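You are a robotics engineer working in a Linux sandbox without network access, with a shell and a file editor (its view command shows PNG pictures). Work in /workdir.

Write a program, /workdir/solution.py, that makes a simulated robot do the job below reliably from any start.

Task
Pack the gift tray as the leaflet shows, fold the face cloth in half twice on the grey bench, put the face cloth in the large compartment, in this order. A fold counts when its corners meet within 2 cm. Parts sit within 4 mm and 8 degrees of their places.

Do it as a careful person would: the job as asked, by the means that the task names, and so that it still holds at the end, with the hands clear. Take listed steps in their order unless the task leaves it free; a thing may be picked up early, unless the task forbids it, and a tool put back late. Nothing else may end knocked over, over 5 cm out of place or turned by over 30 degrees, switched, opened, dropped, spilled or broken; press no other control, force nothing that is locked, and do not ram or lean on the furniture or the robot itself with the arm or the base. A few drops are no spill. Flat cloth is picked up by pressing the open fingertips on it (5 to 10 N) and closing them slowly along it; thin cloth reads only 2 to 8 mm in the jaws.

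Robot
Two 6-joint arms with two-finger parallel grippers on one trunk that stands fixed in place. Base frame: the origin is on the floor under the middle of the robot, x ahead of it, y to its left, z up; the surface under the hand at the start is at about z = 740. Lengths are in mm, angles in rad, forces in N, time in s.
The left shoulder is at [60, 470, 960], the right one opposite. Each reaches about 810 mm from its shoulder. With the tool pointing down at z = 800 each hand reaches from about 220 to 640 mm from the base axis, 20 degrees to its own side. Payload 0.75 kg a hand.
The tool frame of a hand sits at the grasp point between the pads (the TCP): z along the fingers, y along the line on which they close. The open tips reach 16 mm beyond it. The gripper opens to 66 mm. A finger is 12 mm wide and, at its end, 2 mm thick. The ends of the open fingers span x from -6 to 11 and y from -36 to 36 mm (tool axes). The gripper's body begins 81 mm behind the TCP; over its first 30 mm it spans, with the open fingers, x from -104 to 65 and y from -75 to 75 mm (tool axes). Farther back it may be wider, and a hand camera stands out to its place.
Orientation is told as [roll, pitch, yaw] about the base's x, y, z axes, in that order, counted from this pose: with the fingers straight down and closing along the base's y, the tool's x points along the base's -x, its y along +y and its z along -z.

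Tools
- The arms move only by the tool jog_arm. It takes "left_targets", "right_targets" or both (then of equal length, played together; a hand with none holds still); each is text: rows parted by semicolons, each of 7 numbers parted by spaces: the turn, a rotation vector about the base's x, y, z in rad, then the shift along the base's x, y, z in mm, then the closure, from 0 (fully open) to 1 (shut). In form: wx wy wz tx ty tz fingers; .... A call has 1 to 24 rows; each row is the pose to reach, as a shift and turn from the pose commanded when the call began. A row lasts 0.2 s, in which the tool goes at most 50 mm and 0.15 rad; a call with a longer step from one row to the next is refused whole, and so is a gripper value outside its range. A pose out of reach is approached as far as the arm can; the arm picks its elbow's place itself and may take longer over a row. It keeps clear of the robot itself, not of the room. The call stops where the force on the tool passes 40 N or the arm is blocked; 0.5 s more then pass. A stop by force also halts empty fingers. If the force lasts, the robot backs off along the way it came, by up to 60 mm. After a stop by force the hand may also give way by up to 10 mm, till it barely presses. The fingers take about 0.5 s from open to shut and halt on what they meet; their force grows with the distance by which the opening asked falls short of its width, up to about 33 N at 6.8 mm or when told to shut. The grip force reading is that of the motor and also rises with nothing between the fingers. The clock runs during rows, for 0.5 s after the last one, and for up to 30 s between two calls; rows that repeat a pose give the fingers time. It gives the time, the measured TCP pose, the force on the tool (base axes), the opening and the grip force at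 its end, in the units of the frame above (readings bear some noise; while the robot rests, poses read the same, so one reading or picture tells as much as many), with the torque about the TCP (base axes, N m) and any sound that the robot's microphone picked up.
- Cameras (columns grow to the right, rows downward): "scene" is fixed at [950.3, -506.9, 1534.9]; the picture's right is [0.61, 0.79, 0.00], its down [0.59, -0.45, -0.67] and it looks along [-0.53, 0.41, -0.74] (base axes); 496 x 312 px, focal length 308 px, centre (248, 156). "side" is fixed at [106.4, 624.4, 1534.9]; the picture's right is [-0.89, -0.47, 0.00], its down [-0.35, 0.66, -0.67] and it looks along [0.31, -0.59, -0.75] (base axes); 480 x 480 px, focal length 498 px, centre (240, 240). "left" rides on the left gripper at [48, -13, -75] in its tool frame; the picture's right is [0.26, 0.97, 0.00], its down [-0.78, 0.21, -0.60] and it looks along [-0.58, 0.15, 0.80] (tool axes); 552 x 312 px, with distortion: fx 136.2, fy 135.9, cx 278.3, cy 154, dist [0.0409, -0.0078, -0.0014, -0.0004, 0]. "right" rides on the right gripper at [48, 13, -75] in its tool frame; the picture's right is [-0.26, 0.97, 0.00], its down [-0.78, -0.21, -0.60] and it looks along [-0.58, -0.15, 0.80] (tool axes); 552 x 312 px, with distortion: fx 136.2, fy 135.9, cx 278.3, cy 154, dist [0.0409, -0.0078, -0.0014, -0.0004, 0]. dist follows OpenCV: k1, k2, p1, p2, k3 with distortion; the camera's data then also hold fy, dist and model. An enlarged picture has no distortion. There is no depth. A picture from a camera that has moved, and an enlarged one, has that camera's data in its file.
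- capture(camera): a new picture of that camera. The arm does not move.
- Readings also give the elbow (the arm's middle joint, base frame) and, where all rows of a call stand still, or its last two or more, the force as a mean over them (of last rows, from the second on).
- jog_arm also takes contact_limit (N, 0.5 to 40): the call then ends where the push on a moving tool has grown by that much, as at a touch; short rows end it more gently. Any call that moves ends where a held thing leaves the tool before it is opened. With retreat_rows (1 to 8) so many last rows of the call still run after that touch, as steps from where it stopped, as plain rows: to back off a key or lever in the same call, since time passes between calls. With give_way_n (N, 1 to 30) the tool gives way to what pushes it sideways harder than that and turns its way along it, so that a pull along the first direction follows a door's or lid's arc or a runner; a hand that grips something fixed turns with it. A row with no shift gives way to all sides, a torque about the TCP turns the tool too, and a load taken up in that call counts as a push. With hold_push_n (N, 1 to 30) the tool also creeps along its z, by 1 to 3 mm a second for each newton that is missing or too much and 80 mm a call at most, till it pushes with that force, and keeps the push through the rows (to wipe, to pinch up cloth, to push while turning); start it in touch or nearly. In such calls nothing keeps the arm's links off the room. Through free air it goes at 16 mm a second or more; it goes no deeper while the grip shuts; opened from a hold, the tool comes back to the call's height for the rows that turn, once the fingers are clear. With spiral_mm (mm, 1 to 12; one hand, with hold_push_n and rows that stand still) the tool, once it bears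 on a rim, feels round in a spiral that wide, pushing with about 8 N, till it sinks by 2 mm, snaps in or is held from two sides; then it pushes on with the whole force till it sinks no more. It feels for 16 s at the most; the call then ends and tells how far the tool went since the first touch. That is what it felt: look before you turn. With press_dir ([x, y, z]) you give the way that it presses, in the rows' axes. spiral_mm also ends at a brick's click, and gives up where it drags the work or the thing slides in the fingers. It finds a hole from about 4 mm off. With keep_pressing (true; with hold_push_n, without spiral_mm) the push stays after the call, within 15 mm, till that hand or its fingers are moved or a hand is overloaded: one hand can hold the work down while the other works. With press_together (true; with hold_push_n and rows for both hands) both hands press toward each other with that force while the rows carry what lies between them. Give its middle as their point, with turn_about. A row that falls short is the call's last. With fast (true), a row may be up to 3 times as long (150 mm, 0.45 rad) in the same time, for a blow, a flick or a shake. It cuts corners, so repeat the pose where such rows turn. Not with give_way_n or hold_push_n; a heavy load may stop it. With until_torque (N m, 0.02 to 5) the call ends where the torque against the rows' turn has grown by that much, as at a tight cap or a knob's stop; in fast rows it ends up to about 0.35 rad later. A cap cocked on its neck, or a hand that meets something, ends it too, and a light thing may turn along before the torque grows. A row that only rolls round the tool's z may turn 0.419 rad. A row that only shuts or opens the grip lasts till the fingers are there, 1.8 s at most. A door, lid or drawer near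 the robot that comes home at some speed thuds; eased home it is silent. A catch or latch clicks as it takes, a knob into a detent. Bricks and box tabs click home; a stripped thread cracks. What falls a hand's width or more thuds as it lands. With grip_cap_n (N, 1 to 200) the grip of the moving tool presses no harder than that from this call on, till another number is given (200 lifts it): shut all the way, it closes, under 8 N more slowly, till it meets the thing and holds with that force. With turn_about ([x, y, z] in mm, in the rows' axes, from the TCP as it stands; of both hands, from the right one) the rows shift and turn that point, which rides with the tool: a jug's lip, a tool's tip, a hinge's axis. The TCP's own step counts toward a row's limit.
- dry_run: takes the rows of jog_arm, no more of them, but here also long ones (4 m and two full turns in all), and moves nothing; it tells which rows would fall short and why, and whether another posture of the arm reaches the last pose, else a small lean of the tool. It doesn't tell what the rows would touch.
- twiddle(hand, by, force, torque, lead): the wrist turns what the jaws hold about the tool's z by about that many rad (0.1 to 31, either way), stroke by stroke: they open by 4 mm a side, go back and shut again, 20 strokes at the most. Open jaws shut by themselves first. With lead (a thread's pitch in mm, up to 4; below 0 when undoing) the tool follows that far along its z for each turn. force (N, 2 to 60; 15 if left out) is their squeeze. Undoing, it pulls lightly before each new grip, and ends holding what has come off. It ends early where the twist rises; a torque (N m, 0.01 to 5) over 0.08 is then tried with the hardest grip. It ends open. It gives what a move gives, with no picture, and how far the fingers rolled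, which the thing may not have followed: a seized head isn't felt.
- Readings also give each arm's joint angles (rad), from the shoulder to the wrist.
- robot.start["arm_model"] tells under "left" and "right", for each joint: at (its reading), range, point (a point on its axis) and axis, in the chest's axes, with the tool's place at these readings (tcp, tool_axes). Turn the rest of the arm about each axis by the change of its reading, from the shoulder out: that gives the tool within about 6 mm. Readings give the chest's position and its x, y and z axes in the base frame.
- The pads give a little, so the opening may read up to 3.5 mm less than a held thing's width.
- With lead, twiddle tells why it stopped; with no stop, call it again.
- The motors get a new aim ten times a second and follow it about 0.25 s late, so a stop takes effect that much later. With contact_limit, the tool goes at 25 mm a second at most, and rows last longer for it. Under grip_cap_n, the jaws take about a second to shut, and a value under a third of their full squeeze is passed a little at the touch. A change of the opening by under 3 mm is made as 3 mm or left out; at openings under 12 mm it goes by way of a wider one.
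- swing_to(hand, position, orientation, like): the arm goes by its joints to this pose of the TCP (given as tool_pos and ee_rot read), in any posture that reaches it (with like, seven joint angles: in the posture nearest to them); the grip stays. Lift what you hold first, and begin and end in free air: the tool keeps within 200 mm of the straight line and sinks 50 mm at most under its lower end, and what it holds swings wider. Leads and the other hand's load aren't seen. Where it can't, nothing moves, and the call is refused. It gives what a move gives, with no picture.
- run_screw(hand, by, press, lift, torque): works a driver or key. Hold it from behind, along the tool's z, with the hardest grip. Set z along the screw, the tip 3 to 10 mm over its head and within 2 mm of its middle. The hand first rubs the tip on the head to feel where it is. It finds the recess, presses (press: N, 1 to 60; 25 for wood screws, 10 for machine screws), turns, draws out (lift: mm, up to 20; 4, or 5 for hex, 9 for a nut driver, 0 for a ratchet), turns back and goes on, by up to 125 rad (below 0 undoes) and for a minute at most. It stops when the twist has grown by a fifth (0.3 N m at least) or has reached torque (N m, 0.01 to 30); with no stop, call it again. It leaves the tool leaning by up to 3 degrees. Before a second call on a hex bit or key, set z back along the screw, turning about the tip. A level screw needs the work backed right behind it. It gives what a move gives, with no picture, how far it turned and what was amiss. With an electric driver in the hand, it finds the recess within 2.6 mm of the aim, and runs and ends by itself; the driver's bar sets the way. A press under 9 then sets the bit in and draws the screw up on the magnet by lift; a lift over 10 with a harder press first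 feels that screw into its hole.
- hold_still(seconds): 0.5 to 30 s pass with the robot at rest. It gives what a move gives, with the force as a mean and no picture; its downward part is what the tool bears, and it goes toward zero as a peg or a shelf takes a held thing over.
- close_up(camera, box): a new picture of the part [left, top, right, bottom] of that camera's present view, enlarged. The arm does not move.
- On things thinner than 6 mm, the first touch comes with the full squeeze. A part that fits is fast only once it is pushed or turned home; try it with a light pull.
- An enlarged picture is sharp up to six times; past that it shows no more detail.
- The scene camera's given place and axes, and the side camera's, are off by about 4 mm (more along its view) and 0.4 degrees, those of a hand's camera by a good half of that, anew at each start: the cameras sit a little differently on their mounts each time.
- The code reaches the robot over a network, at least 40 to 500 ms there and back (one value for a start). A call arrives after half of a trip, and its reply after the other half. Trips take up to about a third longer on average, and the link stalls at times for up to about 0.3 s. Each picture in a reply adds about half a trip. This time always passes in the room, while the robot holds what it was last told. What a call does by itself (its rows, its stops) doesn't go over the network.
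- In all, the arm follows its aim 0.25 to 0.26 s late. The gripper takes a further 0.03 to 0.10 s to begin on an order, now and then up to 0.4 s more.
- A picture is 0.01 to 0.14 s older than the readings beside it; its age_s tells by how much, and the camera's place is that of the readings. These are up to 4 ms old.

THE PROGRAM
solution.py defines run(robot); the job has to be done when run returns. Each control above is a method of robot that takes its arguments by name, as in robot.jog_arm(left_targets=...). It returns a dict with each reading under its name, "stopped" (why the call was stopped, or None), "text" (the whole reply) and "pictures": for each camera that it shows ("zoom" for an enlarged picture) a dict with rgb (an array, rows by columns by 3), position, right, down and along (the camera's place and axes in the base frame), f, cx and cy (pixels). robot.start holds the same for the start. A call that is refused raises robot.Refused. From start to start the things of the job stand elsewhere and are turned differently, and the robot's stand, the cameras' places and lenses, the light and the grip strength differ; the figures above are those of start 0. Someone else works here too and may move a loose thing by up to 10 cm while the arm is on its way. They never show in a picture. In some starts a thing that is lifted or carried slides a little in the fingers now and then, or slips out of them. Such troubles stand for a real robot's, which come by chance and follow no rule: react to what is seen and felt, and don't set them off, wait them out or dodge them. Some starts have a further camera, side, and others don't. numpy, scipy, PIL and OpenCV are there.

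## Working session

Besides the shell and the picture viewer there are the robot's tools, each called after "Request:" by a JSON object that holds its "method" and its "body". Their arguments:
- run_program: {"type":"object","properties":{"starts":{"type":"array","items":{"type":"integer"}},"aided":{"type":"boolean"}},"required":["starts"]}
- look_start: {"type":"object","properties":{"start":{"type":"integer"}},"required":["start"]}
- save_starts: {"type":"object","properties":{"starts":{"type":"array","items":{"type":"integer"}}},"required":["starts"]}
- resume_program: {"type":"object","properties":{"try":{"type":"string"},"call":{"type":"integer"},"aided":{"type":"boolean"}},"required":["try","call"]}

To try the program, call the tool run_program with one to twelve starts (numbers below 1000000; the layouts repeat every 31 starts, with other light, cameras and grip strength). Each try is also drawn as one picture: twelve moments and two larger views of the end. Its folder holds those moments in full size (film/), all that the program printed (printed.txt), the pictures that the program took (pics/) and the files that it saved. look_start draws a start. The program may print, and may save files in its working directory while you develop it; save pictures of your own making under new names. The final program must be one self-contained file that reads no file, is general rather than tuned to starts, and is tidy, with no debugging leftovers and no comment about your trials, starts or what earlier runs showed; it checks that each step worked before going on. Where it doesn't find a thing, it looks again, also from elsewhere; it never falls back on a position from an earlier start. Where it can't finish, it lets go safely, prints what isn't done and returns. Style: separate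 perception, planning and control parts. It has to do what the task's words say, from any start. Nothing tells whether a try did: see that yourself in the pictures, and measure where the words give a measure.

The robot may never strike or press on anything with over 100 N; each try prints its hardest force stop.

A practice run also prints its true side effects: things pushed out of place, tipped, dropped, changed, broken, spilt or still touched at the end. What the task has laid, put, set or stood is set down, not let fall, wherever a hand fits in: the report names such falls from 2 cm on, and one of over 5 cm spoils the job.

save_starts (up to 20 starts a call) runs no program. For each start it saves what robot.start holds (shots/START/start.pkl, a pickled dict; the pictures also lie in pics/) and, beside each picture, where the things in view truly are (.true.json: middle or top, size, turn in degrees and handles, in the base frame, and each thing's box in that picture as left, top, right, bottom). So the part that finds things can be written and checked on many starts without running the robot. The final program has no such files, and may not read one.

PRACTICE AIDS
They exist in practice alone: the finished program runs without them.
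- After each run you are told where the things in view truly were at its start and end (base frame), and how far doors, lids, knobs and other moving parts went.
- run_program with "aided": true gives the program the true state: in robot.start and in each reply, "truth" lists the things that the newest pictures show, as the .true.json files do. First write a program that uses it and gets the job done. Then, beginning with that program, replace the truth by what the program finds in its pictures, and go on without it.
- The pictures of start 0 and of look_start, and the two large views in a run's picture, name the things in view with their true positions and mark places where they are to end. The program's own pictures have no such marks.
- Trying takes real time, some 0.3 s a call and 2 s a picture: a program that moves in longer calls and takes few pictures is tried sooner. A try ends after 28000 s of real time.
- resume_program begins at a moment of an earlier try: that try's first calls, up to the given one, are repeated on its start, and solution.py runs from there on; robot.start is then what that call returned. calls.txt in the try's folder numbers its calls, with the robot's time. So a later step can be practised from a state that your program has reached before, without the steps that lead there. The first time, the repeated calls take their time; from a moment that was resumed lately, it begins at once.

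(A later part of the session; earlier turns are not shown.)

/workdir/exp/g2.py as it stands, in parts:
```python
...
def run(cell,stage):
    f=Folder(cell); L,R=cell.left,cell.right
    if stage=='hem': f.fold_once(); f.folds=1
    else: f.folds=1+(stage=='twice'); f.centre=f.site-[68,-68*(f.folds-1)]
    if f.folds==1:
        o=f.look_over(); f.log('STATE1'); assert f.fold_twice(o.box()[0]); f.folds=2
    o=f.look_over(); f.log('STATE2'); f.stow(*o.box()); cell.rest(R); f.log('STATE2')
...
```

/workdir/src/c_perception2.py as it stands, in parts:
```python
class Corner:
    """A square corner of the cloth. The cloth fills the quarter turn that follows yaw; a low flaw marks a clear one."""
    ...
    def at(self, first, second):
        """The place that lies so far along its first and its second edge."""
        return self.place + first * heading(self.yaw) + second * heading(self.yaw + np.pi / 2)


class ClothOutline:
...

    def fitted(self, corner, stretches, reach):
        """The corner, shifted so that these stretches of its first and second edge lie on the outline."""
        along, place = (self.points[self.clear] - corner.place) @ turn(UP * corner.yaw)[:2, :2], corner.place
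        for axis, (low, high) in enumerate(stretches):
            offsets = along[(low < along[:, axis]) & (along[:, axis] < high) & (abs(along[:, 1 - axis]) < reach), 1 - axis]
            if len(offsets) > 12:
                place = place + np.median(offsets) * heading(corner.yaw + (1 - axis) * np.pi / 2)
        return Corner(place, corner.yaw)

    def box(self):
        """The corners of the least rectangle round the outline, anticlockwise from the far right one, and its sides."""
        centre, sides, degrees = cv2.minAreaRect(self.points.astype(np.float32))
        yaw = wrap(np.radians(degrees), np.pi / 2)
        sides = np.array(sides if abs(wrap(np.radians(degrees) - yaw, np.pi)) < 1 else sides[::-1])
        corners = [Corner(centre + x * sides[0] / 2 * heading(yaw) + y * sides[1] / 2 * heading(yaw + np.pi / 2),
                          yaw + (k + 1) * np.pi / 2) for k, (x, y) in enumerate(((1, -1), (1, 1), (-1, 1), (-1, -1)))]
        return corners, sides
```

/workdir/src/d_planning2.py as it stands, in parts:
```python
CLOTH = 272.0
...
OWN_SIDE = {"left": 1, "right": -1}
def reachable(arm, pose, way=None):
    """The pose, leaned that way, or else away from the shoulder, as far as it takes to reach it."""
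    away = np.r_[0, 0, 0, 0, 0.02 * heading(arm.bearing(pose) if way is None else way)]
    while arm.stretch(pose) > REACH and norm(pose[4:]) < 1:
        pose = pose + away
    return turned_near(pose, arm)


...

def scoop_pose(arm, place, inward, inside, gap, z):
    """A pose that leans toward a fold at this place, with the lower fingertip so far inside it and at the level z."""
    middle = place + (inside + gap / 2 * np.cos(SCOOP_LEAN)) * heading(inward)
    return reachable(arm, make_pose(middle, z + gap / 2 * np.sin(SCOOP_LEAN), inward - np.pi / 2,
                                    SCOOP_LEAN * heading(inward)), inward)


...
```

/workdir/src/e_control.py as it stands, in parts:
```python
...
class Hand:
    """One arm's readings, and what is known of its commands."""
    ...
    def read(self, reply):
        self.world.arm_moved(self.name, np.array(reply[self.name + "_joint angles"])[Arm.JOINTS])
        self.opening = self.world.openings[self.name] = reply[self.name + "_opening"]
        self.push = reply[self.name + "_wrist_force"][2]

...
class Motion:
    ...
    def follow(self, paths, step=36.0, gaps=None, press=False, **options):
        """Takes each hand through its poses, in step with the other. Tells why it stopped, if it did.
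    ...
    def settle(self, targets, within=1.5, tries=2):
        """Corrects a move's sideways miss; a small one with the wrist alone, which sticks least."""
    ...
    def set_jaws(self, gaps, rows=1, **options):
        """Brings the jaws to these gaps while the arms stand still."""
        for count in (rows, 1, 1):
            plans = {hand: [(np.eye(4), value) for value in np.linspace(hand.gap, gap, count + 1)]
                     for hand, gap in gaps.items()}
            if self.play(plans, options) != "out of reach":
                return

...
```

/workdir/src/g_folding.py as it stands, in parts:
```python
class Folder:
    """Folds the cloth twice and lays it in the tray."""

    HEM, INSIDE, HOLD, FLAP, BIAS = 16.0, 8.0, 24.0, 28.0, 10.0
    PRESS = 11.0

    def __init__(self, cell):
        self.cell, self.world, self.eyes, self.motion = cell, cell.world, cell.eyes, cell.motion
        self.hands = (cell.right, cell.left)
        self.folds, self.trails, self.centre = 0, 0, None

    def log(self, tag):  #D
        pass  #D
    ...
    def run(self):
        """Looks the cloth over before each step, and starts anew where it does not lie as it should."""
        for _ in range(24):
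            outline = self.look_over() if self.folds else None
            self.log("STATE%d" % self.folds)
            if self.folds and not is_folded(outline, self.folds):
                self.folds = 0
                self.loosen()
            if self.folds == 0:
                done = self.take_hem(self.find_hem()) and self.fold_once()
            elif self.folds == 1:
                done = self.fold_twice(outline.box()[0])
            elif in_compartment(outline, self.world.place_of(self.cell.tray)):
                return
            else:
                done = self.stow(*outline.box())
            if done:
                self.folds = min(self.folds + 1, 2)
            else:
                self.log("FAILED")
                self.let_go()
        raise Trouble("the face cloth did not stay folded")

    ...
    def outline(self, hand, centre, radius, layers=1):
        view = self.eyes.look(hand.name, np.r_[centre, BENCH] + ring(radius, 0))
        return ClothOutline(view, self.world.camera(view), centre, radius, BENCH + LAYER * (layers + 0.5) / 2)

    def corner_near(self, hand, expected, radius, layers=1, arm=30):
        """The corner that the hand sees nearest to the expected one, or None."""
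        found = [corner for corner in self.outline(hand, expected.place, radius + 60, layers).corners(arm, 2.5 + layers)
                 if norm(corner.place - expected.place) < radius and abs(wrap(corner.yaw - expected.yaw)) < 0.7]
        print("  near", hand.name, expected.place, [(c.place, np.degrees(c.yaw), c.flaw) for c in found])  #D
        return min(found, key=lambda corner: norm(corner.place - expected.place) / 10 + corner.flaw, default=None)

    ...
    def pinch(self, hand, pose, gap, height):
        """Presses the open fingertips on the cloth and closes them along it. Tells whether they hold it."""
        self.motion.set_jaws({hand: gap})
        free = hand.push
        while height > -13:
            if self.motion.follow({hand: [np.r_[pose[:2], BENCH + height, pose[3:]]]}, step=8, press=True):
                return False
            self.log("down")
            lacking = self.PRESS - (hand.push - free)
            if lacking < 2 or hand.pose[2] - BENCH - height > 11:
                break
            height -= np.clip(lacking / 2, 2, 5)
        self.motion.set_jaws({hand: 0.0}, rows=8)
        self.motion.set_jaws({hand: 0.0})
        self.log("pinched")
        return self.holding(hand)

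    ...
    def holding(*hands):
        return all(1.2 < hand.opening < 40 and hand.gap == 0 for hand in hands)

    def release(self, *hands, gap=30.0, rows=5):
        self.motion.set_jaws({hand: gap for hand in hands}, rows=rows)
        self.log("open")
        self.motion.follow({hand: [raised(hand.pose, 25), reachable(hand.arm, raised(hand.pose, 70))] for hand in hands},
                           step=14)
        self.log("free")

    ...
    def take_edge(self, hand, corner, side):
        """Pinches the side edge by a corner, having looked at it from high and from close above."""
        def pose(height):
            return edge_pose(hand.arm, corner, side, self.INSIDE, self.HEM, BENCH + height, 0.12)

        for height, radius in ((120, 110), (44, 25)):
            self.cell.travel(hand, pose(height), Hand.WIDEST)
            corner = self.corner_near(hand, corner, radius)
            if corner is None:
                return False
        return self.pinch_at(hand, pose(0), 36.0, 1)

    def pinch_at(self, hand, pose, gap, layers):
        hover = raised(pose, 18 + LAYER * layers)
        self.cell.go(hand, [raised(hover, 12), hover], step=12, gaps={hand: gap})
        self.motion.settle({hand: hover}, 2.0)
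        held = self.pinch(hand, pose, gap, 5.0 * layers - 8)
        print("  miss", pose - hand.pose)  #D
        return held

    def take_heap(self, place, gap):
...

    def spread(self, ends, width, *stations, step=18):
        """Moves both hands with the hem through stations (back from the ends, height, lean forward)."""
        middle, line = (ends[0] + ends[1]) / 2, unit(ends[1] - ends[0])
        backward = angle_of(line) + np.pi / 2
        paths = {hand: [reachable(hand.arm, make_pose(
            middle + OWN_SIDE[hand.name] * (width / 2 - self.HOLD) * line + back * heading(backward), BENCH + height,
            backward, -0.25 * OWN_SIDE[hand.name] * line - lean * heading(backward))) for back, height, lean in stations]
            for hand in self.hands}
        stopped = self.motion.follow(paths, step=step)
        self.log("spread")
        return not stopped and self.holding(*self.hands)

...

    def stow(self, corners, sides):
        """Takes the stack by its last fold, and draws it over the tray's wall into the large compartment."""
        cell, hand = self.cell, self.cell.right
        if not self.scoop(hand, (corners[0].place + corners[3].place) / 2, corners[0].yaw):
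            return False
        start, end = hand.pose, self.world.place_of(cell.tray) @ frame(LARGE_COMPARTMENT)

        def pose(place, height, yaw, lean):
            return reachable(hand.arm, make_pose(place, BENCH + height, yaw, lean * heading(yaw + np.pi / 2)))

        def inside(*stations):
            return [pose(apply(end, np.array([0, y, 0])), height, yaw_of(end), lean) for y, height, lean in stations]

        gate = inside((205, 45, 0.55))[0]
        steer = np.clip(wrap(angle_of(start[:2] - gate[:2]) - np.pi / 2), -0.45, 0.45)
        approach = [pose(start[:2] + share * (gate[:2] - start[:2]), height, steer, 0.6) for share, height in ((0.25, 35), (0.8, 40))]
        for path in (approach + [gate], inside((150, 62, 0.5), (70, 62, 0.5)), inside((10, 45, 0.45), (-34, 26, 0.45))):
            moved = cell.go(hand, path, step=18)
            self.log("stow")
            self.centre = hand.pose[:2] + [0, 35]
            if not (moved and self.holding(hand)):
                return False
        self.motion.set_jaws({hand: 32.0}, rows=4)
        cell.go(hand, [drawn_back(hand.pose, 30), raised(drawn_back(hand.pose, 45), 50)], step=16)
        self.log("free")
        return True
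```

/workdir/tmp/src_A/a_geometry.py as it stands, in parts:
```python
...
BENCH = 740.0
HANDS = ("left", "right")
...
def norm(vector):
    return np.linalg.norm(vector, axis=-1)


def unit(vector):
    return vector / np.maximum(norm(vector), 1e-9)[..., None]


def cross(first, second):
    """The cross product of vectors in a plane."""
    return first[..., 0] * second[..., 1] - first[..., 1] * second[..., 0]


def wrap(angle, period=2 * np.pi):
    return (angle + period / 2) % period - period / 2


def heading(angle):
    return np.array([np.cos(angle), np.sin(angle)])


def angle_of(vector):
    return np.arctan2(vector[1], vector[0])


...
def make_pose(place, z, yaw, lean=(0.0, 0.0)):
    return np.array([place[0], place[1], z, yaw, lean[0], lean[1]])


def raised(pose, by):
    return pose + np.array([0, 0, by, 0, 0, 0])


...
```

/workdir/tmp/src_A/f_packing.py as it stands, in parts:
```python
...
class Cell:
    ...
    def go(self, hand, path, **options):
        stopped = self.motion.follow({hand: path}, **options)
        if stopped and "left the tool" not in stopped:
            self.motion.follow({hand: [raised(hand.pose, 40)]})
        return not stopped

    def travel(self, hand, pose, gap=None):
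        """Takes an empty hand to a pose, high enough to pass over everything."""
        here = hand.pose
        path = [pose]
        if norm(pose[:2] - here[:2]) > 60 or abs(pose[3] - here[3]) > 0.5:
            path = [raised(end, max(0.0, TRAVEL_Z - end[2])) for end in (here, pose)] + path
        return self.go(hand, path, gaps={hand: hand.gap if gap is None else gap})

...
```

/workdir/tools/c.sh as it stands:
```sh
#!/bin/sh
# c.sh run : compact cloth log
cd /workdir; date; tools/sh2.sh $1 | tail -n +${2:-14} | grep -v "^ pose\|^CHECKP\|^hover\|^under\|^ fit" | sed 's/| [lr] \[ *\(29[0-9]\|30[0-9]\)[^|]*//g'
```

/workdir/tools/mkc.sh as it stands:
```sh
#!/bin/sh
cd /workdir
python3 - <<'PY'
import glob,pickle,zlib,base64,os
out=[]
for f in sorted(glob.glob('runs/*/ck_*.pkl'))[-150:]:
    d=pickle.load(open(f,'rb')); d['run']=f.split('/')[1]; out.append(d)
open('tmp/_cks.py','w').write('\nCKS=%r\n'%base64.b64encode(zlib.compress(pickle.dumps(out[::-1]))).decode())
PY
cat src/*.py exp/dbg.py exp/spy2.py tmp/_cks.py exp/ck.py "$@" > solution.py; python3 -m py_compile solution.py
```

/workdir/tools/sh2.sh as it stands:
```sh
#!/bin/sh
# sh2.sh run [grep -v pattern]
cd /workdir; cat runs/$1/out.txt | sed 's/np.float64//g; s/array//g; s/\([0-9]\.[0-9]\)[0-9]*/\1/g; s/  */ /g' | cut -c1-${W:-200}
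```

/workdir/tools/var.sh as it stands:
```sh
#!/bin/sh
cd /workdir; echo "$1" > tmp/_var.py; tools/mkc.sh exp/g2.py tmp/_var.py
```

```bash
cd /workdir; python3 - <<'E'
p='src/c_perception2.py'; s=open(p).read()
a=s.index('    def fitted('); b=s.index('    def box(')
s=s[:a]+'''    def edge_at(self, place, outward, length, reach):
        """The place, moved outward or inward on to the outline's stretch of that length around it, if that is seen."""
        offsets = self.points[self.clear] - place
        offsets = offsets[(abs(cross(outward, offsets)) < length / 2) & (abs(offsets @ outward) < reach)] @ outward
        return place + np.median(offsets) * outward if len(offsets) > 12 else place

'''+s[b:]
open(p,'w').write(s)

p='src/g_folding.py'; s=open(p).read()
a=s.index('    def spread('); b=s.index('    def stow(')
s=s[:a]+'''    def spread(self, ends, span, *stations, step=18, **options):
        """Moves both hands with the hem through stations. Tells whether they got there with it."""
        paths = {hand: [hem_pose(hand.arm, ends, OWN_SIDE[hand.name], span, *station) for station in stations]
                 for hand in self.hands}
        stopped = self.motion.follow(paths, step=step, **options)
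        self.log("spread")
        return not stopped and self.holding(*self.hands)

    def stretch_hem(self, ends, span, station):
        """Draws the hands apart till the hem is taut, and returns the span at which it is just short of that."""
        self.spread(ends, CLOTH - 28, station, step=1.6, contact_limit=5)
        taut = norm(self.hands[1].pose[:2] - self.hands[0].pose[:2])
        print("  taut", taut, [self.motion.robot.last[h + "_wrist_force"] for h in HANDS])  #D
        return max(span, taut - 6)

    def lay_lower_half(self):
        """Hangs the cloth from the held hem and lays its lower half on the bench, anew if that lies askew.

        Returns the lower corners and the span of the hands, or None.
        """
        wanted = [Corner(self.site + [0, side * CLOTH / 2], yaw) for side, yaw in ((-1, np.pi / 2), (1, np.pi))]
        ends, span = [corner.place for corner in wanted], CLOTH - 68
        if not self.spread(ends, span - 25, (-15, 130, 0.1), step=25):
            return None
        for attempt in range(3):
            if not self.spread(ends, span, (0, 220, 0.2), (-20, 325, 0.2), step=25):
                return None
            if attempt == 0:
                span = self.stretch_hem(ends, span, (-20, 325, 0.2))
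            ahead = 20 * attempt
            if not (self.spread(ends, span, (-65 - ahead, 305, 0.2), step=25) and self.spread(
                    ends, span, (-15 - ahead, 250, 0.2), (83, 190, 0.2), (150, 120, 0.2), (110, 120, 0.2), (60, 85, 0.25))):
                return None
            lower = [self.corner_near(hand, corner, 70, arm=26) for hand, corner in zip(self.hands, wanted)]
            if all(lower) and lies_straight(*lower):
                break
        return [seen or corner for seen, corner in zip(lower, wanted)], span

    def fold_once(self):
        """Lays the held hem on the opposite one.

        The hem is first held a little beyond it, where each hand sees how far it reaches past its fingers.
        """
        self.log("HEM")
        laid = self.lay_lower_half()
        if laid is None:
            return False
        lower, span = laid
        if not self.spread([corner.place for corner in lower], span, (self.HEM + 12, 45, 0.1), step=12):
            return False
        ends = np.array([(self.corner_near(hand, corner, 30, arm=26) or corner).place
                         for hand, corner in zip(self.hands, lower)])
        line = unit(ends[1] - ends[0])
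        ahead = heading(angle_of(line) - np.pi / 2)
        if not self.spread(ends, span, (self.HEM - 16, 18, 0.0), step=12):
            return False
        for hand, end in zip(self.hands, ends):
            side = OWN_SIDE[hand.name]
            expected = hand.pose[:2] + self.HEM * ahead - 18 * side * line
            seen = self.outline(hand, expected, 70, 4).edge_at(expected, ahead, 40, 22)
            print("  hem", hand.name, (seen - hand.pose[:2]) @ ahead)  #D
            end += expected - seen + self.BIAS * (line + 0.35 * side * ahead)
        if not self.spread(ends, span, (self.HEM, 36, 0.0), (self.HEM + 16, 42, 0.1), (self.HEM, 17, 0.0), step=12):
            return False
        self.motion.settle({hand: hem_pose(hand.arm, ends, OWN_SIDE[hand.name], span, self.HEM, 17, 0.0)
                            for hand in self.hands}, 2.5, 1)
        self.release(*self.hands)
        self.centre = ends.mean(axis=0) - CLOTH / 4 * ahead
        return True

    def fold_twice(self, outline):
        """Lays the right end of the once folded cloth on its left end, moving along the first fold."""
        hand = self.cell.right
        first, last = fold_ends(outline)
        way = unit(last - first)

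        def pose(place, height, lean):
            return reachable(hand.arm, make_pose(place, BENCH + height, angle_of(way) + np.pi / 2, lean * way), angle_of(way))

        for height, reach in ((120, 30), (50, 12)):
            self.cell.travel(hand, pose(first + 12 * way, height, 0.24), Hand.WIDEST)
            first = self.outline(hand, first, 80, 2).edge_at(first, -way, 70, reach)
            print("  first", first, np.degrees(angle_of(way)))  #D
        touched = self.pinch_at(hand, pose(first + 12 * way, 0, 0.24), 46.0, 2)
        if touched is None:
            return False
        start, flap = hand.pose[:2], (touched - first) @ way + self.FLAP

        def over(share, height):
            return pose(start + share * ((last - start) @ way - flap) * way, height, 0.24 - 0.44 * share)

        for stations, reach in ((((0.05, 60), (0.25, 102), (0.5, 118)), 30), (((0.75, 98),), 10), (((0.95, 55), (1, 26)), 0)):
            moved = self.cell.go(hand, [over(*station) for station in stations], step=15)
            self.log("arc")
            if not (moved and self.holding(hand)):
                return False
            if reach:
                last = self.outline(hand, last, 80, 2).edge_at(last, way, 70, reach)
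                print("  last", last, flap)  #D
        self.motion.settle({hand: over(1, 26)}, 2.0, 1)
        self.motion.follow({hand: [hand.pose + np.r_[14 * way, 6, 0, 0, 0]]}, step=3, gaps={hand: 30.0})
        self.log("open")
        self.cell.go(hand, [raised(hand.pose, 30), raised(hand.pose, 70)], step=14)
        self.log("free")
        self.centre = last - CLOTH / 4 * way
        return True

'''+s[b:]
s=s.replace("HEM, INSIDE, HOLD, FLAP, BIAS = 16.0, 8.0, 24.0, 28.0, 10.0","HEM, INSIDE, FLAP, BIAS = 16.0, 8.0, 16.0, 9.0")
s=s.replace("self.fold_twice(outline.box()[0])","self.fold_twice(outline)")
# pinch returns where it touched
s=s.replace('''Tells whether they hold it."""
        self.motion.set_jaws({hand: gap})''','''Returns where, or None if they miss it."""
        self.motion.set_jaws({hand: gap})''')
s=s.replace('''step=8, press=True):
                return False''','''step=8, press=True):
                return None''')
s=s.replace('''        self.motion.set_jaws({hand: 0.0}, rows=8)
        self.motion.set_jaws({hand: 0.0})
        self.log("pinched")
        return self.holding(hand)''','''        touched = hand.pose[:2]
        self.motion.set_jaws({hand: 0.0}, rows=8)
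        self.motion.set_jaws({hand: 0.0})
        self.log("pinched")
        return touched if self.holding(hand) else None''')
s=s.replace("return self.pinch_at(hand, pose(0), 36.0, 1)","return self.pinch_at(hand, pose(0), 36.0, 1) is not None")
s=s.replace('''        held = self.pinch(hand, pose, gap, 5.0 * layers - 8)
        print("  miss", pose - hand.pose)  #D
        return held
''','''        return self.pinch(hand, pose, gap, 5.0 * layers - 8)
''')
open(p,'w').write(s)

p='src/d_planning2.py'; s=open(p).read()
s=s.replace('''def scoop_pose(''','''def hem_pose(arm, ends, side, span, back, height, lean):
    """The pose of the left (side 1) or right (side -1) of two hands that hold a hem so far back from two places."""
    line = unit(ends[1] - ends[0])
    backward = angle_of(line) + np.pi / 2
    place = (ends[0] + ends[1] + side * span * line) / 2 + back * heading(backward)
    return reachable(arm, make_pose(place, BENCH + height, backward, -0.25 * side * line - lean * heading(backward)))


def lies_straight(right, left):
    """Whether these two corners end a hem that lies stretched out across the bench."""
    line = left.place - right.place
    bends = wrap(np.array([np.pi / 2, right.yaw, left.yaw - np.pi / 2]) - angle_of(line))
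    return abs(norm(line) - CLOTH) < 14 and abs(bends).max() < 0.17


def fold_ends(outline):
    """The middles of the right and the left end of the once folded cloth, on a line that runs along its fold."""
    corners, sides = outline.box()
    near = heading(corners[0].yaw + np.pi / 2)
    fold = [outline.edge_at(corners[3].at(0, share * sides[1]), near, 80, 20) for share in (0.22, 0.78)]
    way = unit(fold[1] - fold[0])
    middle = np.mean(fold, axis=0) + CLOTH / 4 * heading(angle_of(way) - np.pi / 2)
    return [outline.edge_at(middle + side * sides[1] / 2 * way, side * way, 70, 25) for side in (-1, 1)]


def scoop_pose(''')
open(p,'w').write(s)
E
sed -i 's/f.fold_twice(o.box()\[0\])/f.fold_twice(o)/' exp/g2.py; tools/var.sh ""
```

```text
(no output)
```

Request:
{"method": "resume_program", "body": {"try": "020_start14", "call": 379, "aided": true}}

```text
start 14: the program ran to its end; ended at 575 s after 68 calls; force stops 0; side effects: none; picture: runs/047_start14/film.png
truly, at the start (base frame, mm): soap dish middle [422.0, 76.0, 749.0], turned -70.0 degrees; slatted rack middle [348.0, 407.0, 751.0], turned -141.0 degrees; guest soap middle [583.0, 315.0, 751.0], turned 39.0 degrees; tea light middle [414.0, 229.0, 752.0], turned -108.0 degrees; tea light middle [451.0, 541.0, 752.0], turned 50.0 degrees; face cloth middle [582.0, 5.0, 763.0], its own corners [[588.0, 81.0, 746.0], [537.0, -3.0, 743.0], [613.0, -132.0, 743.0], [651.0, 85.0, 744.0]], 31% lying open; grey bench top [682.0, -2.0, 740.0], turned -90.0 degrees; large compartment top [527.0, -302.0, 744.0], turned -90.0 degrees; gift tray middle [477.0, -302.0, 754.0], turned -90.0 degrees
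truly, at the end (base frame, mm): soap dish middle [372.0, -302.0, 753.0], turned -90.0 degrees; slatted rack middle [374.0, -301.0, 759.0], turned 90.0 degrees; guest soap middle [373.0, -302.0, 782.0], turned -90.0 degrees; tea light middle [373.0, -382.0, 756.0], turned -140.0 degrees; tea light middle [374.0, -221.0, 756.0], turned -9.0 degrees; face cloth middle [520.0, -301.0, 757.0], its own corners [[586.0, -243.0, 747.0], [589.0, -242.0, 767.0], [587.0, -227.0, 762.0], [585.0, -241.0, 753.0]], 28% lying open; grey bench top [682.0, -2.0, 740.0], turned -90.0 degrees; large compartment top [517.0, -301.0, 744.0], turned -90.0 degrees; gift tray middle [467.0, -301.0, 754.0], turned -90.0 degrees
```

```bash
cd /workdir; tools/c.sh 047_start14 3
```

```text
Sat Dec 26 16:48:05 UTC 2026
spread n2 t479 [[416, 130, 756], [377, 45, 744], [485, -96, 869], [464, 92, 885]] 0.3 885.0 | l [464.4 89.4 864.1] o2.9 Fz-5 | r [465. -86. 866.4] o3.9 Fz-4
spread n3 t481 [[467, 127, 822], [416, -128, 840], [489, -114, 1076], [465, 105, 1091]] 0.2 1091.0 | l [ 469.5 101.9 1071.9] o2.9 Fz-7 | r [ 468. -101.1 1071.9] o4.1 Fz-6
STOP 4 stopped in row 2 (left hand): the force on the tool changed by as much as was asked; the commanded pose now lies on the row's line, as far along as the tool got
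spread n4 t482 [[476, 122, 821], [454, -142, 839], [489, -114, 1077], [467, 106, 1090]] 0.2 1090.0 | l [ 470.3 101.8 1069.7] o2.9 Fz-0 | r [ 468.8 -101.9 1073. ] o4.1 Fz3
 taut 203.7 [[1.4, -1.0, -0.3], [4.8, 4.6, 3.1]]
spread n5 t484 [[518, 125, 795], [495, -141, 810], [533, -114, 1048], [508, 108, 1063]] 0.2 1063.0 | l [ 511.7 104.5 1042.8] o2.9 Fz-6 | r [ 512.8 -101.6 1044.3] o4.1 Fz-7
spread n7 t490 [[455, 131, 744], [442, -144, 744], [409, -112, 833], [389, 103, 849]] 0.5 849.0 | l [392. 100.3 829.7] o2.9 Fz2 | r [ 391.3 -102.3 827.6] o4.1 Fz1
 near right [ 449.2 -135.9] [(([ 444.7 , -137.4]), (86.7), (0.4))]
 near left [449.2 136.0] [(([455.2, 133.0]), (-180.0), (0.0))]
spread n10 t492 [[455, 131, 744], [442, -144, 744], [434, -115, 786], [424, 106, 803]] 0.5 803.0 | l [423.6 102.5 782.8] o2.9 Fz2 | r [ 415.1 -103.8 784.3] o4.1 Fz1
 near right [ 444.7 -137.4] [(([ 443.7, -137.1]), (85.6), (0.5))]
 near left [455.2 133.0] [(([456.8, 131.9]), (177.9), (0.3))]
spread n13 t494 [[466, 130, 744], [445, -145, 744], [462, -116, 756], [457, 103, 777]] 0.5 777.0 | l [455.1 99.5 757.3] o2.9 Fz1 | r [ 443.2 -104.6 757.2] o4.1 Fz2
 hem right 13.3
 hem left 16.2
spread n16 t497 [[462, 134, 744], [446, -140, 745], [449, -106, 756], [444, 112, 779]] 0.5 779.0 | l [441.6 109.5 759. ] o2.9 Fz2 | r [431.1 -95.4 758.1] o3.9 Fz2
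open n17 t499 [[462, 134, 744], [446, -142, 744], [447, -119, 759], [445, 121, 779]] 0.5 779.0 | l [443.3 109.3 759.6] o29.8 Fz2 | r [430.6 -95. 756.7] o29.8 Fz1
free n18 t501 [[462, 134, 744], [447, -142, 743], [452, -135, 752], [460, 132, 757]] 0.5 757.0 | l [444.2 110.6 821.9] o29.8 Fz-4 | r [431.9 -97.7 819.9] o29.8 Fz-5
 box 38724.0 [140.7 285.6] 1.0
STATE1 n23 t511 [[462, 134, 744], [447, -142, 743], [452, -135, 752], [460, 132, 757]] 0.5 757.0 | r [386.1 -5. 991.4] o65.6 Fz-5
 first [ 380.7 -135.3] 87.4
 first [ 380.7 -135.5 ] 87.4
down n31 t519 [[462, 134, 744], [447, -142, 743], [452, -135, 753], [460, 132, 757]] 0.5 758.0 | r [ 380.2 -123.2 746.4] o47.3 Fz13
pinched n33 t523 [[462, 128, 744], [442, -148, 743], [447, -144, 749], [460, 127, 756]] 0.4 762.0 | r [ 381.2 -117.8 744.7] o10.4 Fz5
arc n35 t526 [[463, 125, 744], [431, -49, 850], [456, -20, 873], [461, 124, 756]] 0.3 878.0 | r [384.5 -3.4 855.5] o10.4 Fz-1
 last [392.6 134.2] 28.2
arc n37 t528 [[463, 125, 744], [442, 9, 841], [461, 34, 857], [461, 124, 756]] 0.2 857.0 | r [387.5 51.2 837.3] o10.2 Fz0
 last [392.6 134.2 ] 28.2
arc n39 t531 [463, 125, 744] rel [[-3, -2, 14], [-24, -51, 43], [-1, -30, 46]] 0.2 790.0 SPREAD 56 | r [388.5 106.2 764.6] o9.9 Fz3
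open n41 t533 [464, 123, 744] rel [[-2, -1, 9], [4, 12, 28], [0, 1, 31]] 0.2 799.0 SPREAD 14 | r [393.6 116.6 768.7] o29.9 Fz2
free n43 t536 [464, 123, 743] rel [[-1, 0, 6], [4, 18, 14], [2, 5, 19]] 0.2 776.0 SPREAD 19 | r [392. 117.1 828.2] o29.9 Fz-3
 box 22334.0 [152.7 154.1] 1.0
STATE2 n50 t547 [464, 123, 743] rel [[-1, 0, 6], [4, 18, 14], [2, 5, 19]] 0.2 776.0 SPREAD 19 | r [343.2 15. 981.7] o63.6 Fz-4
scooped n56 t557 [464, 131, 743] rel [[-1, -1, 6], [3, 18, 14], [2, 4, 19]] 0.2 776.0 SPREAD 19 | r [395.1 45.2 754. ] o9.5 Fz6
stow n59 t564 [564, -2, 743] rel [[-2, 0, 6], [-2, 17, 15], [-1, 3, 19]] 0.2 793.0 SPREAD 17 | r [515. -96.6 770.2] o9.5 Fz-4
stow n61 t566 [586, -145, 743] rel [[-1, 1, 5], [1, 17, 9], [1, 5, 20]] 0.2 829.0 SPREAD 17 | r [ 523.3 -222.7 805.8] o9.5 Fz-5
stow n63 t569 [586, -242, 747] rel [[-1, 1, 6], [1, 15, 15], [2, 1, 20]] 0.2 797.0 SPREAD 15 | r [ 523.3 -329.7 773.8] o9.5 Fz2
free n66 t572 [586, -243, 747] rel [[-1, 2, 6], [1, 16, 15], [3, 1, 20]] 0.2 778.0 SPREAD 16 | r [ 522.4 -353.3 860.2] o32.0 Fz-5
STATE2 n67 t575 [586, -243, 747] rel [[-1, 2, 6], [1, 16, 15], [3, 1, 20]] 0.2 778.0 SPREAD 16 
real 255 sim 575
```

```bash
cd /workdir; python3 - <<'E'
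p='src/g_folding.py'; s=open(p).read()
a=s.index('    def spread('); b=s.index('    def fold_twice(')
s=s[:a]+'''    def spread(self, ends, span, *stations, step=25):
        """Moves both hands with the hem through stations. Tells whether they got there with it."""
        paths = {hand: [hem_pose(hand.arm, ends, OWN_SIDE[hand.name], span, *station) for station in stations]
                 for hand in self.hands}
        stopped = self.motion.follow(paths, step=step)
        self.log("spread")
        return not stopped and self.holding(*self.hands)

    def lay_lower_half(self):
        """Hangs the cloth from the held hem and lays its lower half on the bench, anew if that lies askew.

        Returns the lower corners, or None if the hem was lost.
        """
        wanted = [Corner(self.site + [0, side * CLOTH / 2], yaw) for side, yaw in ((-1, np.pi / 2), (1, np.pi))]
        ends = [corner.place for corner in wanted]
        if not self.spread(ends, self.SPAN - 28, (-15, 130, 0.1)):
            return None
        for attempt in range(3):
            span, ahead = self.SPAN + 8 + 5 * attempt, 20 * attempt
            if not (self.spread(ends, span, (0, 220, 0.2), (-30, 325, 0.2), (-65 - ahead, 305, 0.2)) and self.spread(
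                    ends, span, (-15 - ahead, 250, 0.2), (83, 190, 0.2), (150, 120, 0.2), (110, 120, 0.2), (60, 85, 0.25))):
                return None
            lower = [self.corner_near(hand, corner, 70, 26) for hand, corner in zip(self.hands, wanted)]
            if all(lower) and lies_straight(*lower):
                break
        return [seen or corner for seen, corner in zip(lower, wanted)]

    def fold_once(self):
        """Lays the held hem on the opposite one, a little to the left, since the next fold draws it to the right."""
        self.log("HEM")
        lower = self.lay_lower_half()
        if lower is None:
            return False

        def ends():
            return [corner.place + self.BIAS * np.array([0.35 * side, 1]) for corner, side in zip(lower, (-1, 1))]

        if not self.spread(ends(), self.SPAN, (self.HEM + 12, 45, 0.1), step=12):
            return False
        lower = [self.corner_near(hand, corner, 30, 26) or corner for hand, corner in zip(self.hands, lower)]
        if not self.spread(ends(), self.SPAN, (self.HEM, 17, 0.0), step=12):
            return False
        self.release(*self.hands)
        self.centre = np.mean(ends(), axis=0) - [CLOTH / 4, 0]
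        return True

'''+s[b:]
s=s.replace("HEM, INSIDE, FLAP, BIAS = 16.0, 8.0, 16.0, 9.0\n    PRESS = 11.0","HEM, INSIDE, SPAN, BIAS, PRESS = 16.0, 8.0, 208.0, 6.0, 11.0")
a=s.index('        start, flap = hand.pose[:2]'); b=s.index('        self.motion.follow({hand: [hand.pose + np.r_[14')
s=s[:a]+'''        start = hand.pose[:2]

        def over(*stations):
            flap = (touched - first) @ way + 8.5 + 1.5 * hand.opening
            path = [pose(start + share * ((last - start) @ way - flap) * way, height, 0.24 - 0.44 * share)
                    for share, height in stations]
            moved = self.cell.go(hand, path, step=15)
            self.log("arc")
            return path[-1] if moved and self.holding(hand) else None

        if over((0.05, 60), (0.25, 102), (0.5, 118), (0.6, 114)) is None:
            return False
        last = self.outline(hand, last, 80, 2).edge_at(last, way, 70, 30)
        print("  last", last)  #D
        end = over((0.8, 92), (0.95, 55), (1, 26))
        if end is None:
            return False
        self.motion.settle({hand: end}, 2.0, 1)
'''+s[b:]
s=s.replace('''    def corner_near(self, hand, expected, radius, layers=1, arm=30):''','''    def corner_near(self, hand, expected, radius, arm=30):''')
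s=s.replace("self.outline(hand, expected.place, radius + 60, layers).corners(arm, 2.5 + layers)","self.outline(hand, expected.place, radius + 60).corners(arm)")
open(p,'w').write(s)
E
tools/var.sh ""
```

```text
(no output)
```

Request:
{"method": "resume_program", "body": {"try": "020_start14", "call": 379, "aided": true}}

```text
start 14: the program ran to its end; ended at 569 s after 62 calls; force stops 0; side effects: none; picture: runs/048_start14/film.png
truly, at the start (base frame, mm): soap dish middle [422.0, 76.0, 749.0], turned -70.0 degrees; slatted rack middle [348.0, 407.0, 751.0], turned -141.0 degrees; guest soap middle [583.0, 315.0, 751.0], turned 39.0 degrees; tea light middle [414.0, 229.0, 752.0], turned -108.0 degrees; tea light middle [451.0, 541.0, 752.0], turned 50.0 degrees; face cloth middle [582.0, 5.0, 763.0], its own corners [[588.0, 81.0, 746.0], [537.0, -3.0, 743.0], [613.0, -132.0, 743.0], [651.0, 85.0, 744.0]], 31% lying open; grey bench top [682.0, -2.0, 740.0], turned -90.0 degrees; large compartment top [527.0, -302.0, 744.0], turned -90.0 degrees; gift tray middle [477.0, -302.0, 754.0], turned -90.0 degrees
truly, at the end (base frame, mm): soap dish middle [372.0, -302.0, 753.0], turned -90.0 degrees; slatted rack middle [374.0, -301.0, 759.0], turned 90.0 degrees; guest soap middle [373.0, -302.0, 782.0], turned -90.0 degrees; tea light middle [373.0, -382.0, 756.0], turned -140.0 degrees; tea light middle [374.0, -221.0, 756.0], turned -9.0 degrees; face cloth middle [521.0, -305.0, 757.0], its own corners [[583.0, -239.0, 747.0], [588.0, -247.0, 768.0], [588.0, -233.0, 764.0], [580.0, -237.0, 755.0]], 27% lying open; grey bench top [682.0, -2.0, 740.0], turned -90.0 degrees; large compartment top [517.0, -301.0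, 744.0], turned -90.0 degrees; gift tray middle [467.0, -301.0, 754.0], turned -90.0 degrees
```

```bash
cd /workdir; tools/c.sh 048_start14 5
```

```text
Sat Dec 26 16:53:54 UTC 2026
spread n3 t482 [[537, 128, 806], [509, -140, 815], [536, -121, 1055], [513, 111, 1073]] 0.2 1073.0 | l [ 517.3 106.4 1052.5] o2.9 Fz-7 | r [ 515.4 -108.2 1051.3] o4.1 Fz-5
spread n4 t486 [[454, 125, 744], [436, -149, 744], [406, -119, 835], [385, 111, 846]] 0.5 846.0 | l [387.5 108.5 826. ] o2.9 Fz1 | r [ 387.5 -109.3 829.8] o4.1 Fz2
 near right [ 449.2 -135.9] [(([ 438.8 , -142.2]), (88.7), (0.4))]
 near left [449.2 136.0] [(([454.2, 127.9]), (178.4), (0.1))]
spread n7 t488 [[454, 125, 744], [436, -149, 744], [430, -113, 785], [424, 108, 805]] 0.5 805.0 | l [424.6 105.4 785.2] o2.7 Fz0 | r [ 411.3 -101.8 783.3] o4.1 Fz3
 near right [ 438.8 -142.2] [(([ 438.2, -142.4]), (86.7), (0.3))]
 near left [454.2 127.9] [(([454.7, 126.9]), (177.9), (0.3))]
spread n10 t490 [[456, 124, 744], [436, -148, 744], [441, -116, 755], [440, 105, 776]] 0.5 776.0 | l [437.8 102.3 756.3] o2.7 Fz1 | r [ 422.5 -105.4 756.5] o3.9 Fz2
open n11 t492 [[456, 124, 744], [435, -150, 744], [440, -128, 758], [443, 116, 773]] 0.5 773.0 | l [439.6 102.5 756.6] o29.8 Fz2 | r [ 424.5 -104.1 756.4] o29.8 Fz2
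free n12 t494 [[456, 124, 744], [435, -150, 744], [443, -140, 752], [451, 126, 758]] 0.5 758.0 | l [439.4 104.5 820.2] o29.8 Fz-4 | r [ 423.5 -106.6 820.4] o29.8 Fz-6
 box 38870.0 [141.1 285.2] 1.0
STATE1 n17 t504 [[456, 124, 744], [435, -150, 744], [443, -140, 752], [451, 126, 758]] 0.5 758.0 | r [381. -19.6 992.3] o65.6 Fz-5
 first [ 368.6 -142.5] 86.6
 first [ 368.6 -142.6] 86.6
down n26 t512 [[456, 124, 744], [435, -150, 744], [443, -140, 752], [451, 126, 758]] 0.5 758.0 | r [ 368.8 -130.4 747.2] o46.6 Fz12
pinched n28 t516 [[454, 116, 744], [431, -160, 743], [439, -153, 748], [450, 118, 757]] 0.5 762.0 | r [ 369.9 -130.1 744.5] o10.9 Fz8
arc n30 t520 [[455, 111, 744], [424, -41, 847], [450, -13, 865], [450, 113, 757]] 0.2 881.0 | r [375.8 4.9 853.5] o10.9 Fz-1
 last [384.1 122.6]
arc n32 t523 [455, 112, 744] rel [[-5, 1, 14], [1, -33, 45], [-21, -51, 49]] 0.2 793.0 SPREAD 55 | r [380.5 86. 765.3] o10.5 Fz4
open n33 t525 [454, 111, 744] rel [[-4, 2, 10], [7, 3, 23], [0, -5, 30]] 0.2 799.0 SPREAD 11 | r [382. 97.7 769.3] o30.4 Fz2
free n35 t527 [454, 111, 743] rel [[-3, 3, 7], [6, 7, 17], [2, -2, 22]] 0.2 776.0 SPREAD 10 | r [380.3 97.6 825.3] o30.4 Fz-4
 box 21579.0 [156.9 147.5] 1.0
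 box 21277.0 [154.4 146.8] 1.0
STATE2 n44 t540 [454, 111, 743] rel [[-3, 3, 7], [6, 7, 17], [2, -2, 22]] 0.2 776.0 SPREAD 10 | r [346.4 18.1 983.3] o65.3 Fz-4
scooped n50 t550 [454, 118, 743] rel [[-3, 3, 8], [6, 6, 18], [2, -3, 23]] 0.2 777.0 SPREAD 10 | r [384.8 30.7 753.4] o9.7 Fz6
stow n53 t557 [559, 1, 743] rel [[-5, 2, 8], [3, 8, 18], [0, -3, 23]] 0.2 796.0 SPREAD 11 | r [515.2 -97.1 769.3] o9.4 Fz-4
stow n55 t560 [582, -144, 743] rel [[-4, 4, 4], [4, 9, 9], [1, 0, 20]] 0.2 832.0 SPREAD 10 | r [ 521.2 -222.4 806.8] o9.4 Fz-4
stow n57 t562 [583, -239, 747] rel [[-3, 2, 8], [5, 6, 17], [4, -6, 22]] 0.2 800.0 SPREAD 12 | r [ 526.5 -330.4 774.9] o9.4 Fz3
free n60 t566 [583, -239, 747] rel [[-3, 2, 8], [5, 6, 17], [5, -8, 21]] 0.2 779.0 SPREAD 14 | r [ 524.3 -352.7 861.7] o31.6 Fz-5
STATE2 n61 t569 [583, -239, 747] rel [[-3, 2, 8], [5, 6, 17], [5, -8, 21]] 0.2 779.0 SPREAD 14 
real 223 sim 569
```

```bash
cd /workdir; tools/sh2.sh 029_start2 | grep -v "^ line" | head -120 | cut -c1-130
```

```text
 fit n1 left ['ngers'] q=[0.9] surprise 2
 fit n2 right ['ngers'] q=[0.9] surprise 0
 fit n9 right [' tray'] q=[0.9] surprise 1 err [-3.1 -0.5 -0. ]
 fit n11 right [' tray'] q=[0.9] surprise 1 err [-3.9 -0.8 0. ]
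 fit n21 left [' dish'] q=[1.] surprise 2 err [ 6. -2.9 0. ]
 fit n23 left [' dish'] q=[0.9] surprise 2 err [5.2 2.6 0. ]
 fit n26 left [' dish'] q=[0.9] surprise 0 err [5.4 2.6 0. ]
 fit n28 left [' dish'] q=[0.9] surprise 0 err [5.2 3. 0. ]
 down left soap dish [-0.1 0.3 -0.7 -0. 0. 0. ]
 shut [-0.3 0.4 -0.0 -0. 0. 0. ] 57.1
 fit n33 left [' dish'] q=[0.9] surprise 1 err [ 3.2 2.3 -1.1]
 fit n36 left [' dish'] q=[0.9] surprise 0 err [4.7 3.3 1.2]
relay [287.7 -56. 740. ] [-0.5 -0.0 -1.5 0. -0. 0. ]
 fit n41 left [' dish'] q=[0.9] surprise 0 err [ 5.3 1.9 -0. ]
 fit n44 right [' dish'] q=[0.9] surprise 5 err [ 2.7 0.6 -0. ]
 fit n48 right [' dish'] q=[0.8] surprise 1 err [ 2.6 0.5 -0. ]
 down right soap dish [ 1.4 -3.3 -1.7 0. -0. -0. ]
 shut [-0.5 2.0 -0.7 -0. -0.0 0.0] 57.1
 fit n54 right [' dish'] q=[0.9] surprise 1 err [3.2 0.8 0.9]
 fit n56 right [' dish'] q=[1.] surprise 0 err [ 2.1 -0.7 2.3]
 fit n56 right [' dish', ' tray'] q=[1. 0.9] surprise 1 err [ 0.8 -1.2 1.4] err [ 0. -2.8 0. ]
 fit n60 right [' dish'] q=[0.9] surprise 0 err [ 1.5 -1.9 1.8]
 fit n60 right [' dish', ' tray'] q=[0.9 1. ] surprise 1 err [ 0.6 -2.2 2.2] err [-0.7 -2.9 0. ]
 fit n63 right [' dish'] q=[0.9] surprise 0 err [-0.2 -2.1 1.3]
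 fit n63 right [' dish', ' tray'] q=[0.9 0.9] surprise 0 err [-0.2 -2.1 1.4] err [-0.8 -2.9 0. ]
 fit n66 right [' dish'] q=[0.9] surprise 0 err [ 0.1 -2.4 2.2]
 fit n66 right [' dish', ' tray'] q=[0.9 0.9] surprise 0 err [ 0. -2.3 2.4] err [-0.8 -3. 0. ]
 fit n69 right [' dish'] q=[0.9] surprise 0 err [ 0.4 -2.6 2.1]
 fit n69 right [' dish', ' tray'] q=[0.9 1. ] surprise 0 err [ 0.2 -2.7 2.1] err [-0.9 -3. 0. ]
 fit n72 right [' dish'] q=[0.9] surprise 0 err [ 0.4 -3.1 1.4]
 fit n72 right [' dish', ' tray'] q=[0.9 1. ] surprise 0 err [ 0.6 -3. 1.5] err [-0.8 -3. 0. ]
 in [-3.5 -1.2 -4.9 0. -0.0 -0.0]
 fit n76 right [' dish'] q=[1.] surprise 0 err [ 0.5 -2. 1.1]
 fit n76 right [' dish', ' tray'] q=[1. 0.9] surprise 3 err [ 0.7 -2. 1. ] err [-0.3 -2.5 0. ]
 fit n80 right [' dish'] q=[0.9] surprise 0 err [ 0.4 -2. 1.8]
 fit n80 right [' dish', ' tray'] q=[0.9 1. ] surprise 0 err [ 0.6 -2. 1.9] err [-0.5 -2.4 0. ]
 fit n83 right [' dish'] q=[0.9] surprise 0 err [-0.7 -3.2 2. ]
 fit n83 right [' dish', ' tray'] q=[0.9 1. ] surprise 0 err [-0.6 -3.2 2.1] err [-0.5 -2.4 0. ]
 in [-1.5 -1.3 -2.7 -0.0 0. -0.0]
 end [ 0.3 0.4 -2.4 0. 0.0 -0.0]
 fit n89 right [' dish', ' tray'] q=[0.9 1. ] surprise 3 err [ 0.4 -2.3 2.9] err [ 0.2 -2.6 -0. ]
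seated [-0.7 1.5 3.0] [-0.0 -0.1 0.0] 3.2
 fit n94 left [' rack'] q=[0.9] surprise 2 err [1.6 4.9 0.5]
 fit n98 left [' rack'] q=[0.9] surprise 1 err [1.3 5.1 0.5]
 down left slatted rack [-1.2 -0.1 -0.8 0.0 -0.0 0.0]
 shut [-1.4 -0.2 0.2 -0.0 -0.0 0.0] 47.3
 fit n103 left [' rack'] q=[0.9] surprise 2 err [ 2.3 3.4 -0.3]
 fit n105 left [' rack'] q=[0.9] surprise 0 err [1.9 1.3 1.5]
relay [290.9 -70. 740. ] [-5.9 -0.4 -1.7 0.0 -0.0 0. ]
 fit n110 left [' rack'] q=[0.9] surprise 1 err [2.8 1.9 0.5]
 fit n113 right [' rack'] q=[0.9] surprise 1 err [2.3 1.5 0.5]
 fit n116 right [' rack'] q=[0.1] surprise 7 err [ 1.6 -82.8 0.5]
 fit n117 right [' rack'] q=[0.0] surprise 0 err [ 1.3 -83.4 0.5]
 fit n117 right [' rack'] q=[0.5] surprise 0 err [ 2.2 -17.8 0.5]
 fit n122 right [' rack'] q=[0.6] surprise 1 err [ 2.1 -17.9 0.5]
 down right slatted rack [-1.0 -1.4 -0.8 0.0 0.0 -0.0]
 shut [-0.6 -1.8 -0.3 0. 0.0 -0.0] 47.3
 fit n127 right [' rack'] q=[0.6] surprise 0 err [ 2.1 -19.3 -1.6]
 fit n129 right [' rack'] q=[0.5] surprise 0 err [ 2. -19.8 1.4]
 fit n129 right [' rack', ' tray'] q=[0.5 0.8] surprise 2 err [ 0.9 -20.4 0.5] err [-0.1 -2.1 0. ]
 fit n133 right [' rack'] q=[0.6] surprise 0 err [ 0.5 -21.4 0.4]
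 fit n133 right [' rack', ' tray'] q=[0.6 0.7] surprise 0 err [ 0.6 -21.6 0.4] err [-0.2 -2. 0. ]
 in [-5.1 -2.2 -8.3 0. -0.0 -0.0]
 fit n137 right [' rack'] q=[0.6] surprise 1 err [ 0.5 -21.6 -0.6]
 fit n137 right [' rack', ' tray'] q=[0.6 0.7] surprise 3 err [ 0.9 -21.6 -0.7] err [ 0.9 -2.2 0. ]
 fit n140 right [' rack'] q=[0.6] surprise 0 err [ 1.9 -20.3 -0.4]
 fit n140 right [' rack', ' tray'] q=[0.6 0.7] surprise 0 err [ 1.9 -20.4 -0.5] err [ 0.8 -2.2 0. ]
 fit n143 right [' rack'] q=[0.6] surprise 0 err [ 1.6 -21.2 -0.2]
 fit n143 right [' rack', ' tray'] q=[0.6 0.7] surprise 0 err [ 1.6 -21.3 -0.2] err [ 0.8 -2.3 0. ]
 in [ 0.9 1.1 -1.2 0.0 0.0 -0.0]
 end [ 0.2 0.2 -0.9 0. 0.0 -0.0]
 fit n148 right [' rack', ' tray'] q=[0.5 0.9] surprise 5 err [ -0.1 -21. -5.7] err [ 0.7 -2.4 0. ]
seated [0.2 0.8 3.9] [ 0.2 -1.3 -0.5] 5.0
 fit n153 left [' soap'] q=[0.6] surprise 2 err [10. 4.4 -0. ]
 fit n157 left [' soap'] q=[0.6] surprise 5 err [ 6.8 4.4 -0. ]
 fit n160 left [' soap'] q=[0.6] surprise 0 err [ 6.8 4.5 -0. ]
 fit n163 left [' soap'] q=[0.6] surprise 0 err [ 6.7 4.6 -0. ]
 down left guest soap [-0.2 0.0 -2.1 0. 0.0 0. ]
 shut [ 0.2 -0.1 -1.2 0. 0.0 -0. ] 43.2
 fit n169 left [' soap'] q=[0.6] surprise 7 err [ 2.7 3.6 -0.1]
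 fit n172 left [' soap'] q=[0.2] surprise 1 err [3.5 1. 1.6]
 fit n172 left [' soap'] q=[0.2] surprise 1 err [ 3.1 0.5 -1.9]
 fit n172 left [' soap'] q=[0.2] surprise 0 err [ 3. 0.5 -2.7]
 hold not seen
relay [286.2 -70. 740. ] [-2.1 -1.3 -2.7 0. -0.0 -0. ]
 fit n177 left [' soap'] q=[0.8] surprise 1 err [ 2.1 -0.3 -0. ]
 fit n180 right [' soap'] q=[0.9] surprise 3 err [ 2.1 0.8 -0.1]
 fit n184 right [' soap'] q=[0.8] surprise 1 err [ 1.9 0.8 -0.1]
 down right guest soap [-2.3 -1.4 -2.1 -0. 0. -0.0]
 shut [ 1.0 2.0 -1.2 -0. 0.0 0.0] 43.2
 fit n190 right [' soap'] q=[0.8] surprise 1 err [ 2.2 -0.3 -0.4]
 fit n192 right [' soap'] q=[0.8] surprise 1 err [ 0.3 -0.5 2.1]
 fit n192 right [' soap', ' tray'] q=[0.8 0.9] surprise 3 err [-0.9 -1.1 0.9] err [-0.3 -2.3 0.1]
 fit n196 right [' soap'] q=[0.5] surprise 4 err [ 0.7 -3.9 1.7]
 fit n196 right [' soap', ' tray'] q=[0.5 0.9] surprise 1 err [ 1. -4. 2.1] err [-0.5 -2.2 0.1]
 fit n199 right [' soap'] q=[0.5] surprise 7 err [ 0.8 -6. 5.2]
 fit n199 right [' soap', ' tray'] q=[0.5 0.9] surprise 2 err [ 0.8 -6.4 5.5] err [-0.5 -3.1 0.1]
 fit n203 right [' soap'] q=[0.6] surprise 12 err [ 1.7 -5.8 7.7]
 fit n203 right [' soap', ' tray'] q=[0.7 1. ] surprise 3 err [ 1.1 -6.6 8.3] err [-1.7 -3. 0.1]
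 fit n207 right [' soap'] q=[0.5] surprise 8 err [ 1.4 -5.3 5.8]
 fit n207 right [' soap', ' tray'] q=[0.6 0.9] surprise 2 err [ 0.8 -5.5 6.2] err [-1.7 -4.1 0. ]
STOP 208 stopped in row 3 (right hand): the force on the tool passed its limit at 46 N (the readings are from after the stop); the
 fit n211 right [' soap'] q=[0.4] surprise 5 err [ 0.7 -3.1 5.6]
 fit n211 right [' soap'] q=[0.6] surprise 6 err [ 0.3 -2.3 0.6]
 fit n213 right [' soap'] q=[0.9] surprise 2 err [-0.8 -2.3 0.6]
 fit n213 right [' soap', ' tray'] q=[0.9 0.9] surprise 2 err [-1.7 -3.6 0.9] err [-1.8 -3.9 0. ]
 fit n217 right [' soap'] q=[0.7] surprise 7 err [ 0.4 -2.9 3.3]
 fit n217 right [' soap', ' tray'] q=[0.7 0.8] surprise 1 err [ 0.4 -3.1 3.6] err [-2. -3.9 0. ]
 fit n220 right [' soap'] q=[0.7] surprise 0 err [ 0.7 -2.7 3.7]
 fit n220 right [' soap', ' tray'] q=[0.7 0.9] surprise 1 err [ 0.4 -2.9 3.7] err [-2. -3.8 0. ]
 fit n223 right [' soap'] q=[0.7] surprise 0 err [-0.6 -3.8 2.9]
 fit n223 right [' soap', ' tray'] q=[0.7 0.8] surprise 0 err [-0.8 -4. 2.9] err [-2.1 -3.8 0. ]
 fit n225 right [' soap'] q=[0.7] surprise 0 err [-0.2 -3.2 2.8]
 fit n225 right [' soap', ' tray'] q=[0.7 0.8] surprise 1 err [-0.4 -3.3 2.8] err [-2.1 -4.8 0. ]
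 in [-3.1 -1.9 -6.4 -0.0 0. -0.0]
 fit n229 right [' soap'] q=[0.7] surprise 0 err [ 0.5 -2.4 2.5]
 fit n229 right [' soap', ' tray'] q=[0.7 0.8] surprise 2 err [ 0.2 -2.5 2.4] err [-3. -3.6 0. ]
 fit n233 right [' soap'] q=[0.7] surprise 1 err [-0.1 -3.5 2.7]
 fit n233 right [' soap', ' tray'] q=[0.7 0.8] surprise 2 err [-0.5 -3.7 2.8] err [-2.7 -3.4 0. ]
 fit n235 right [' soap'] q=[0.8] surprise 0 err [-1.4 -3.3 2.9]
```

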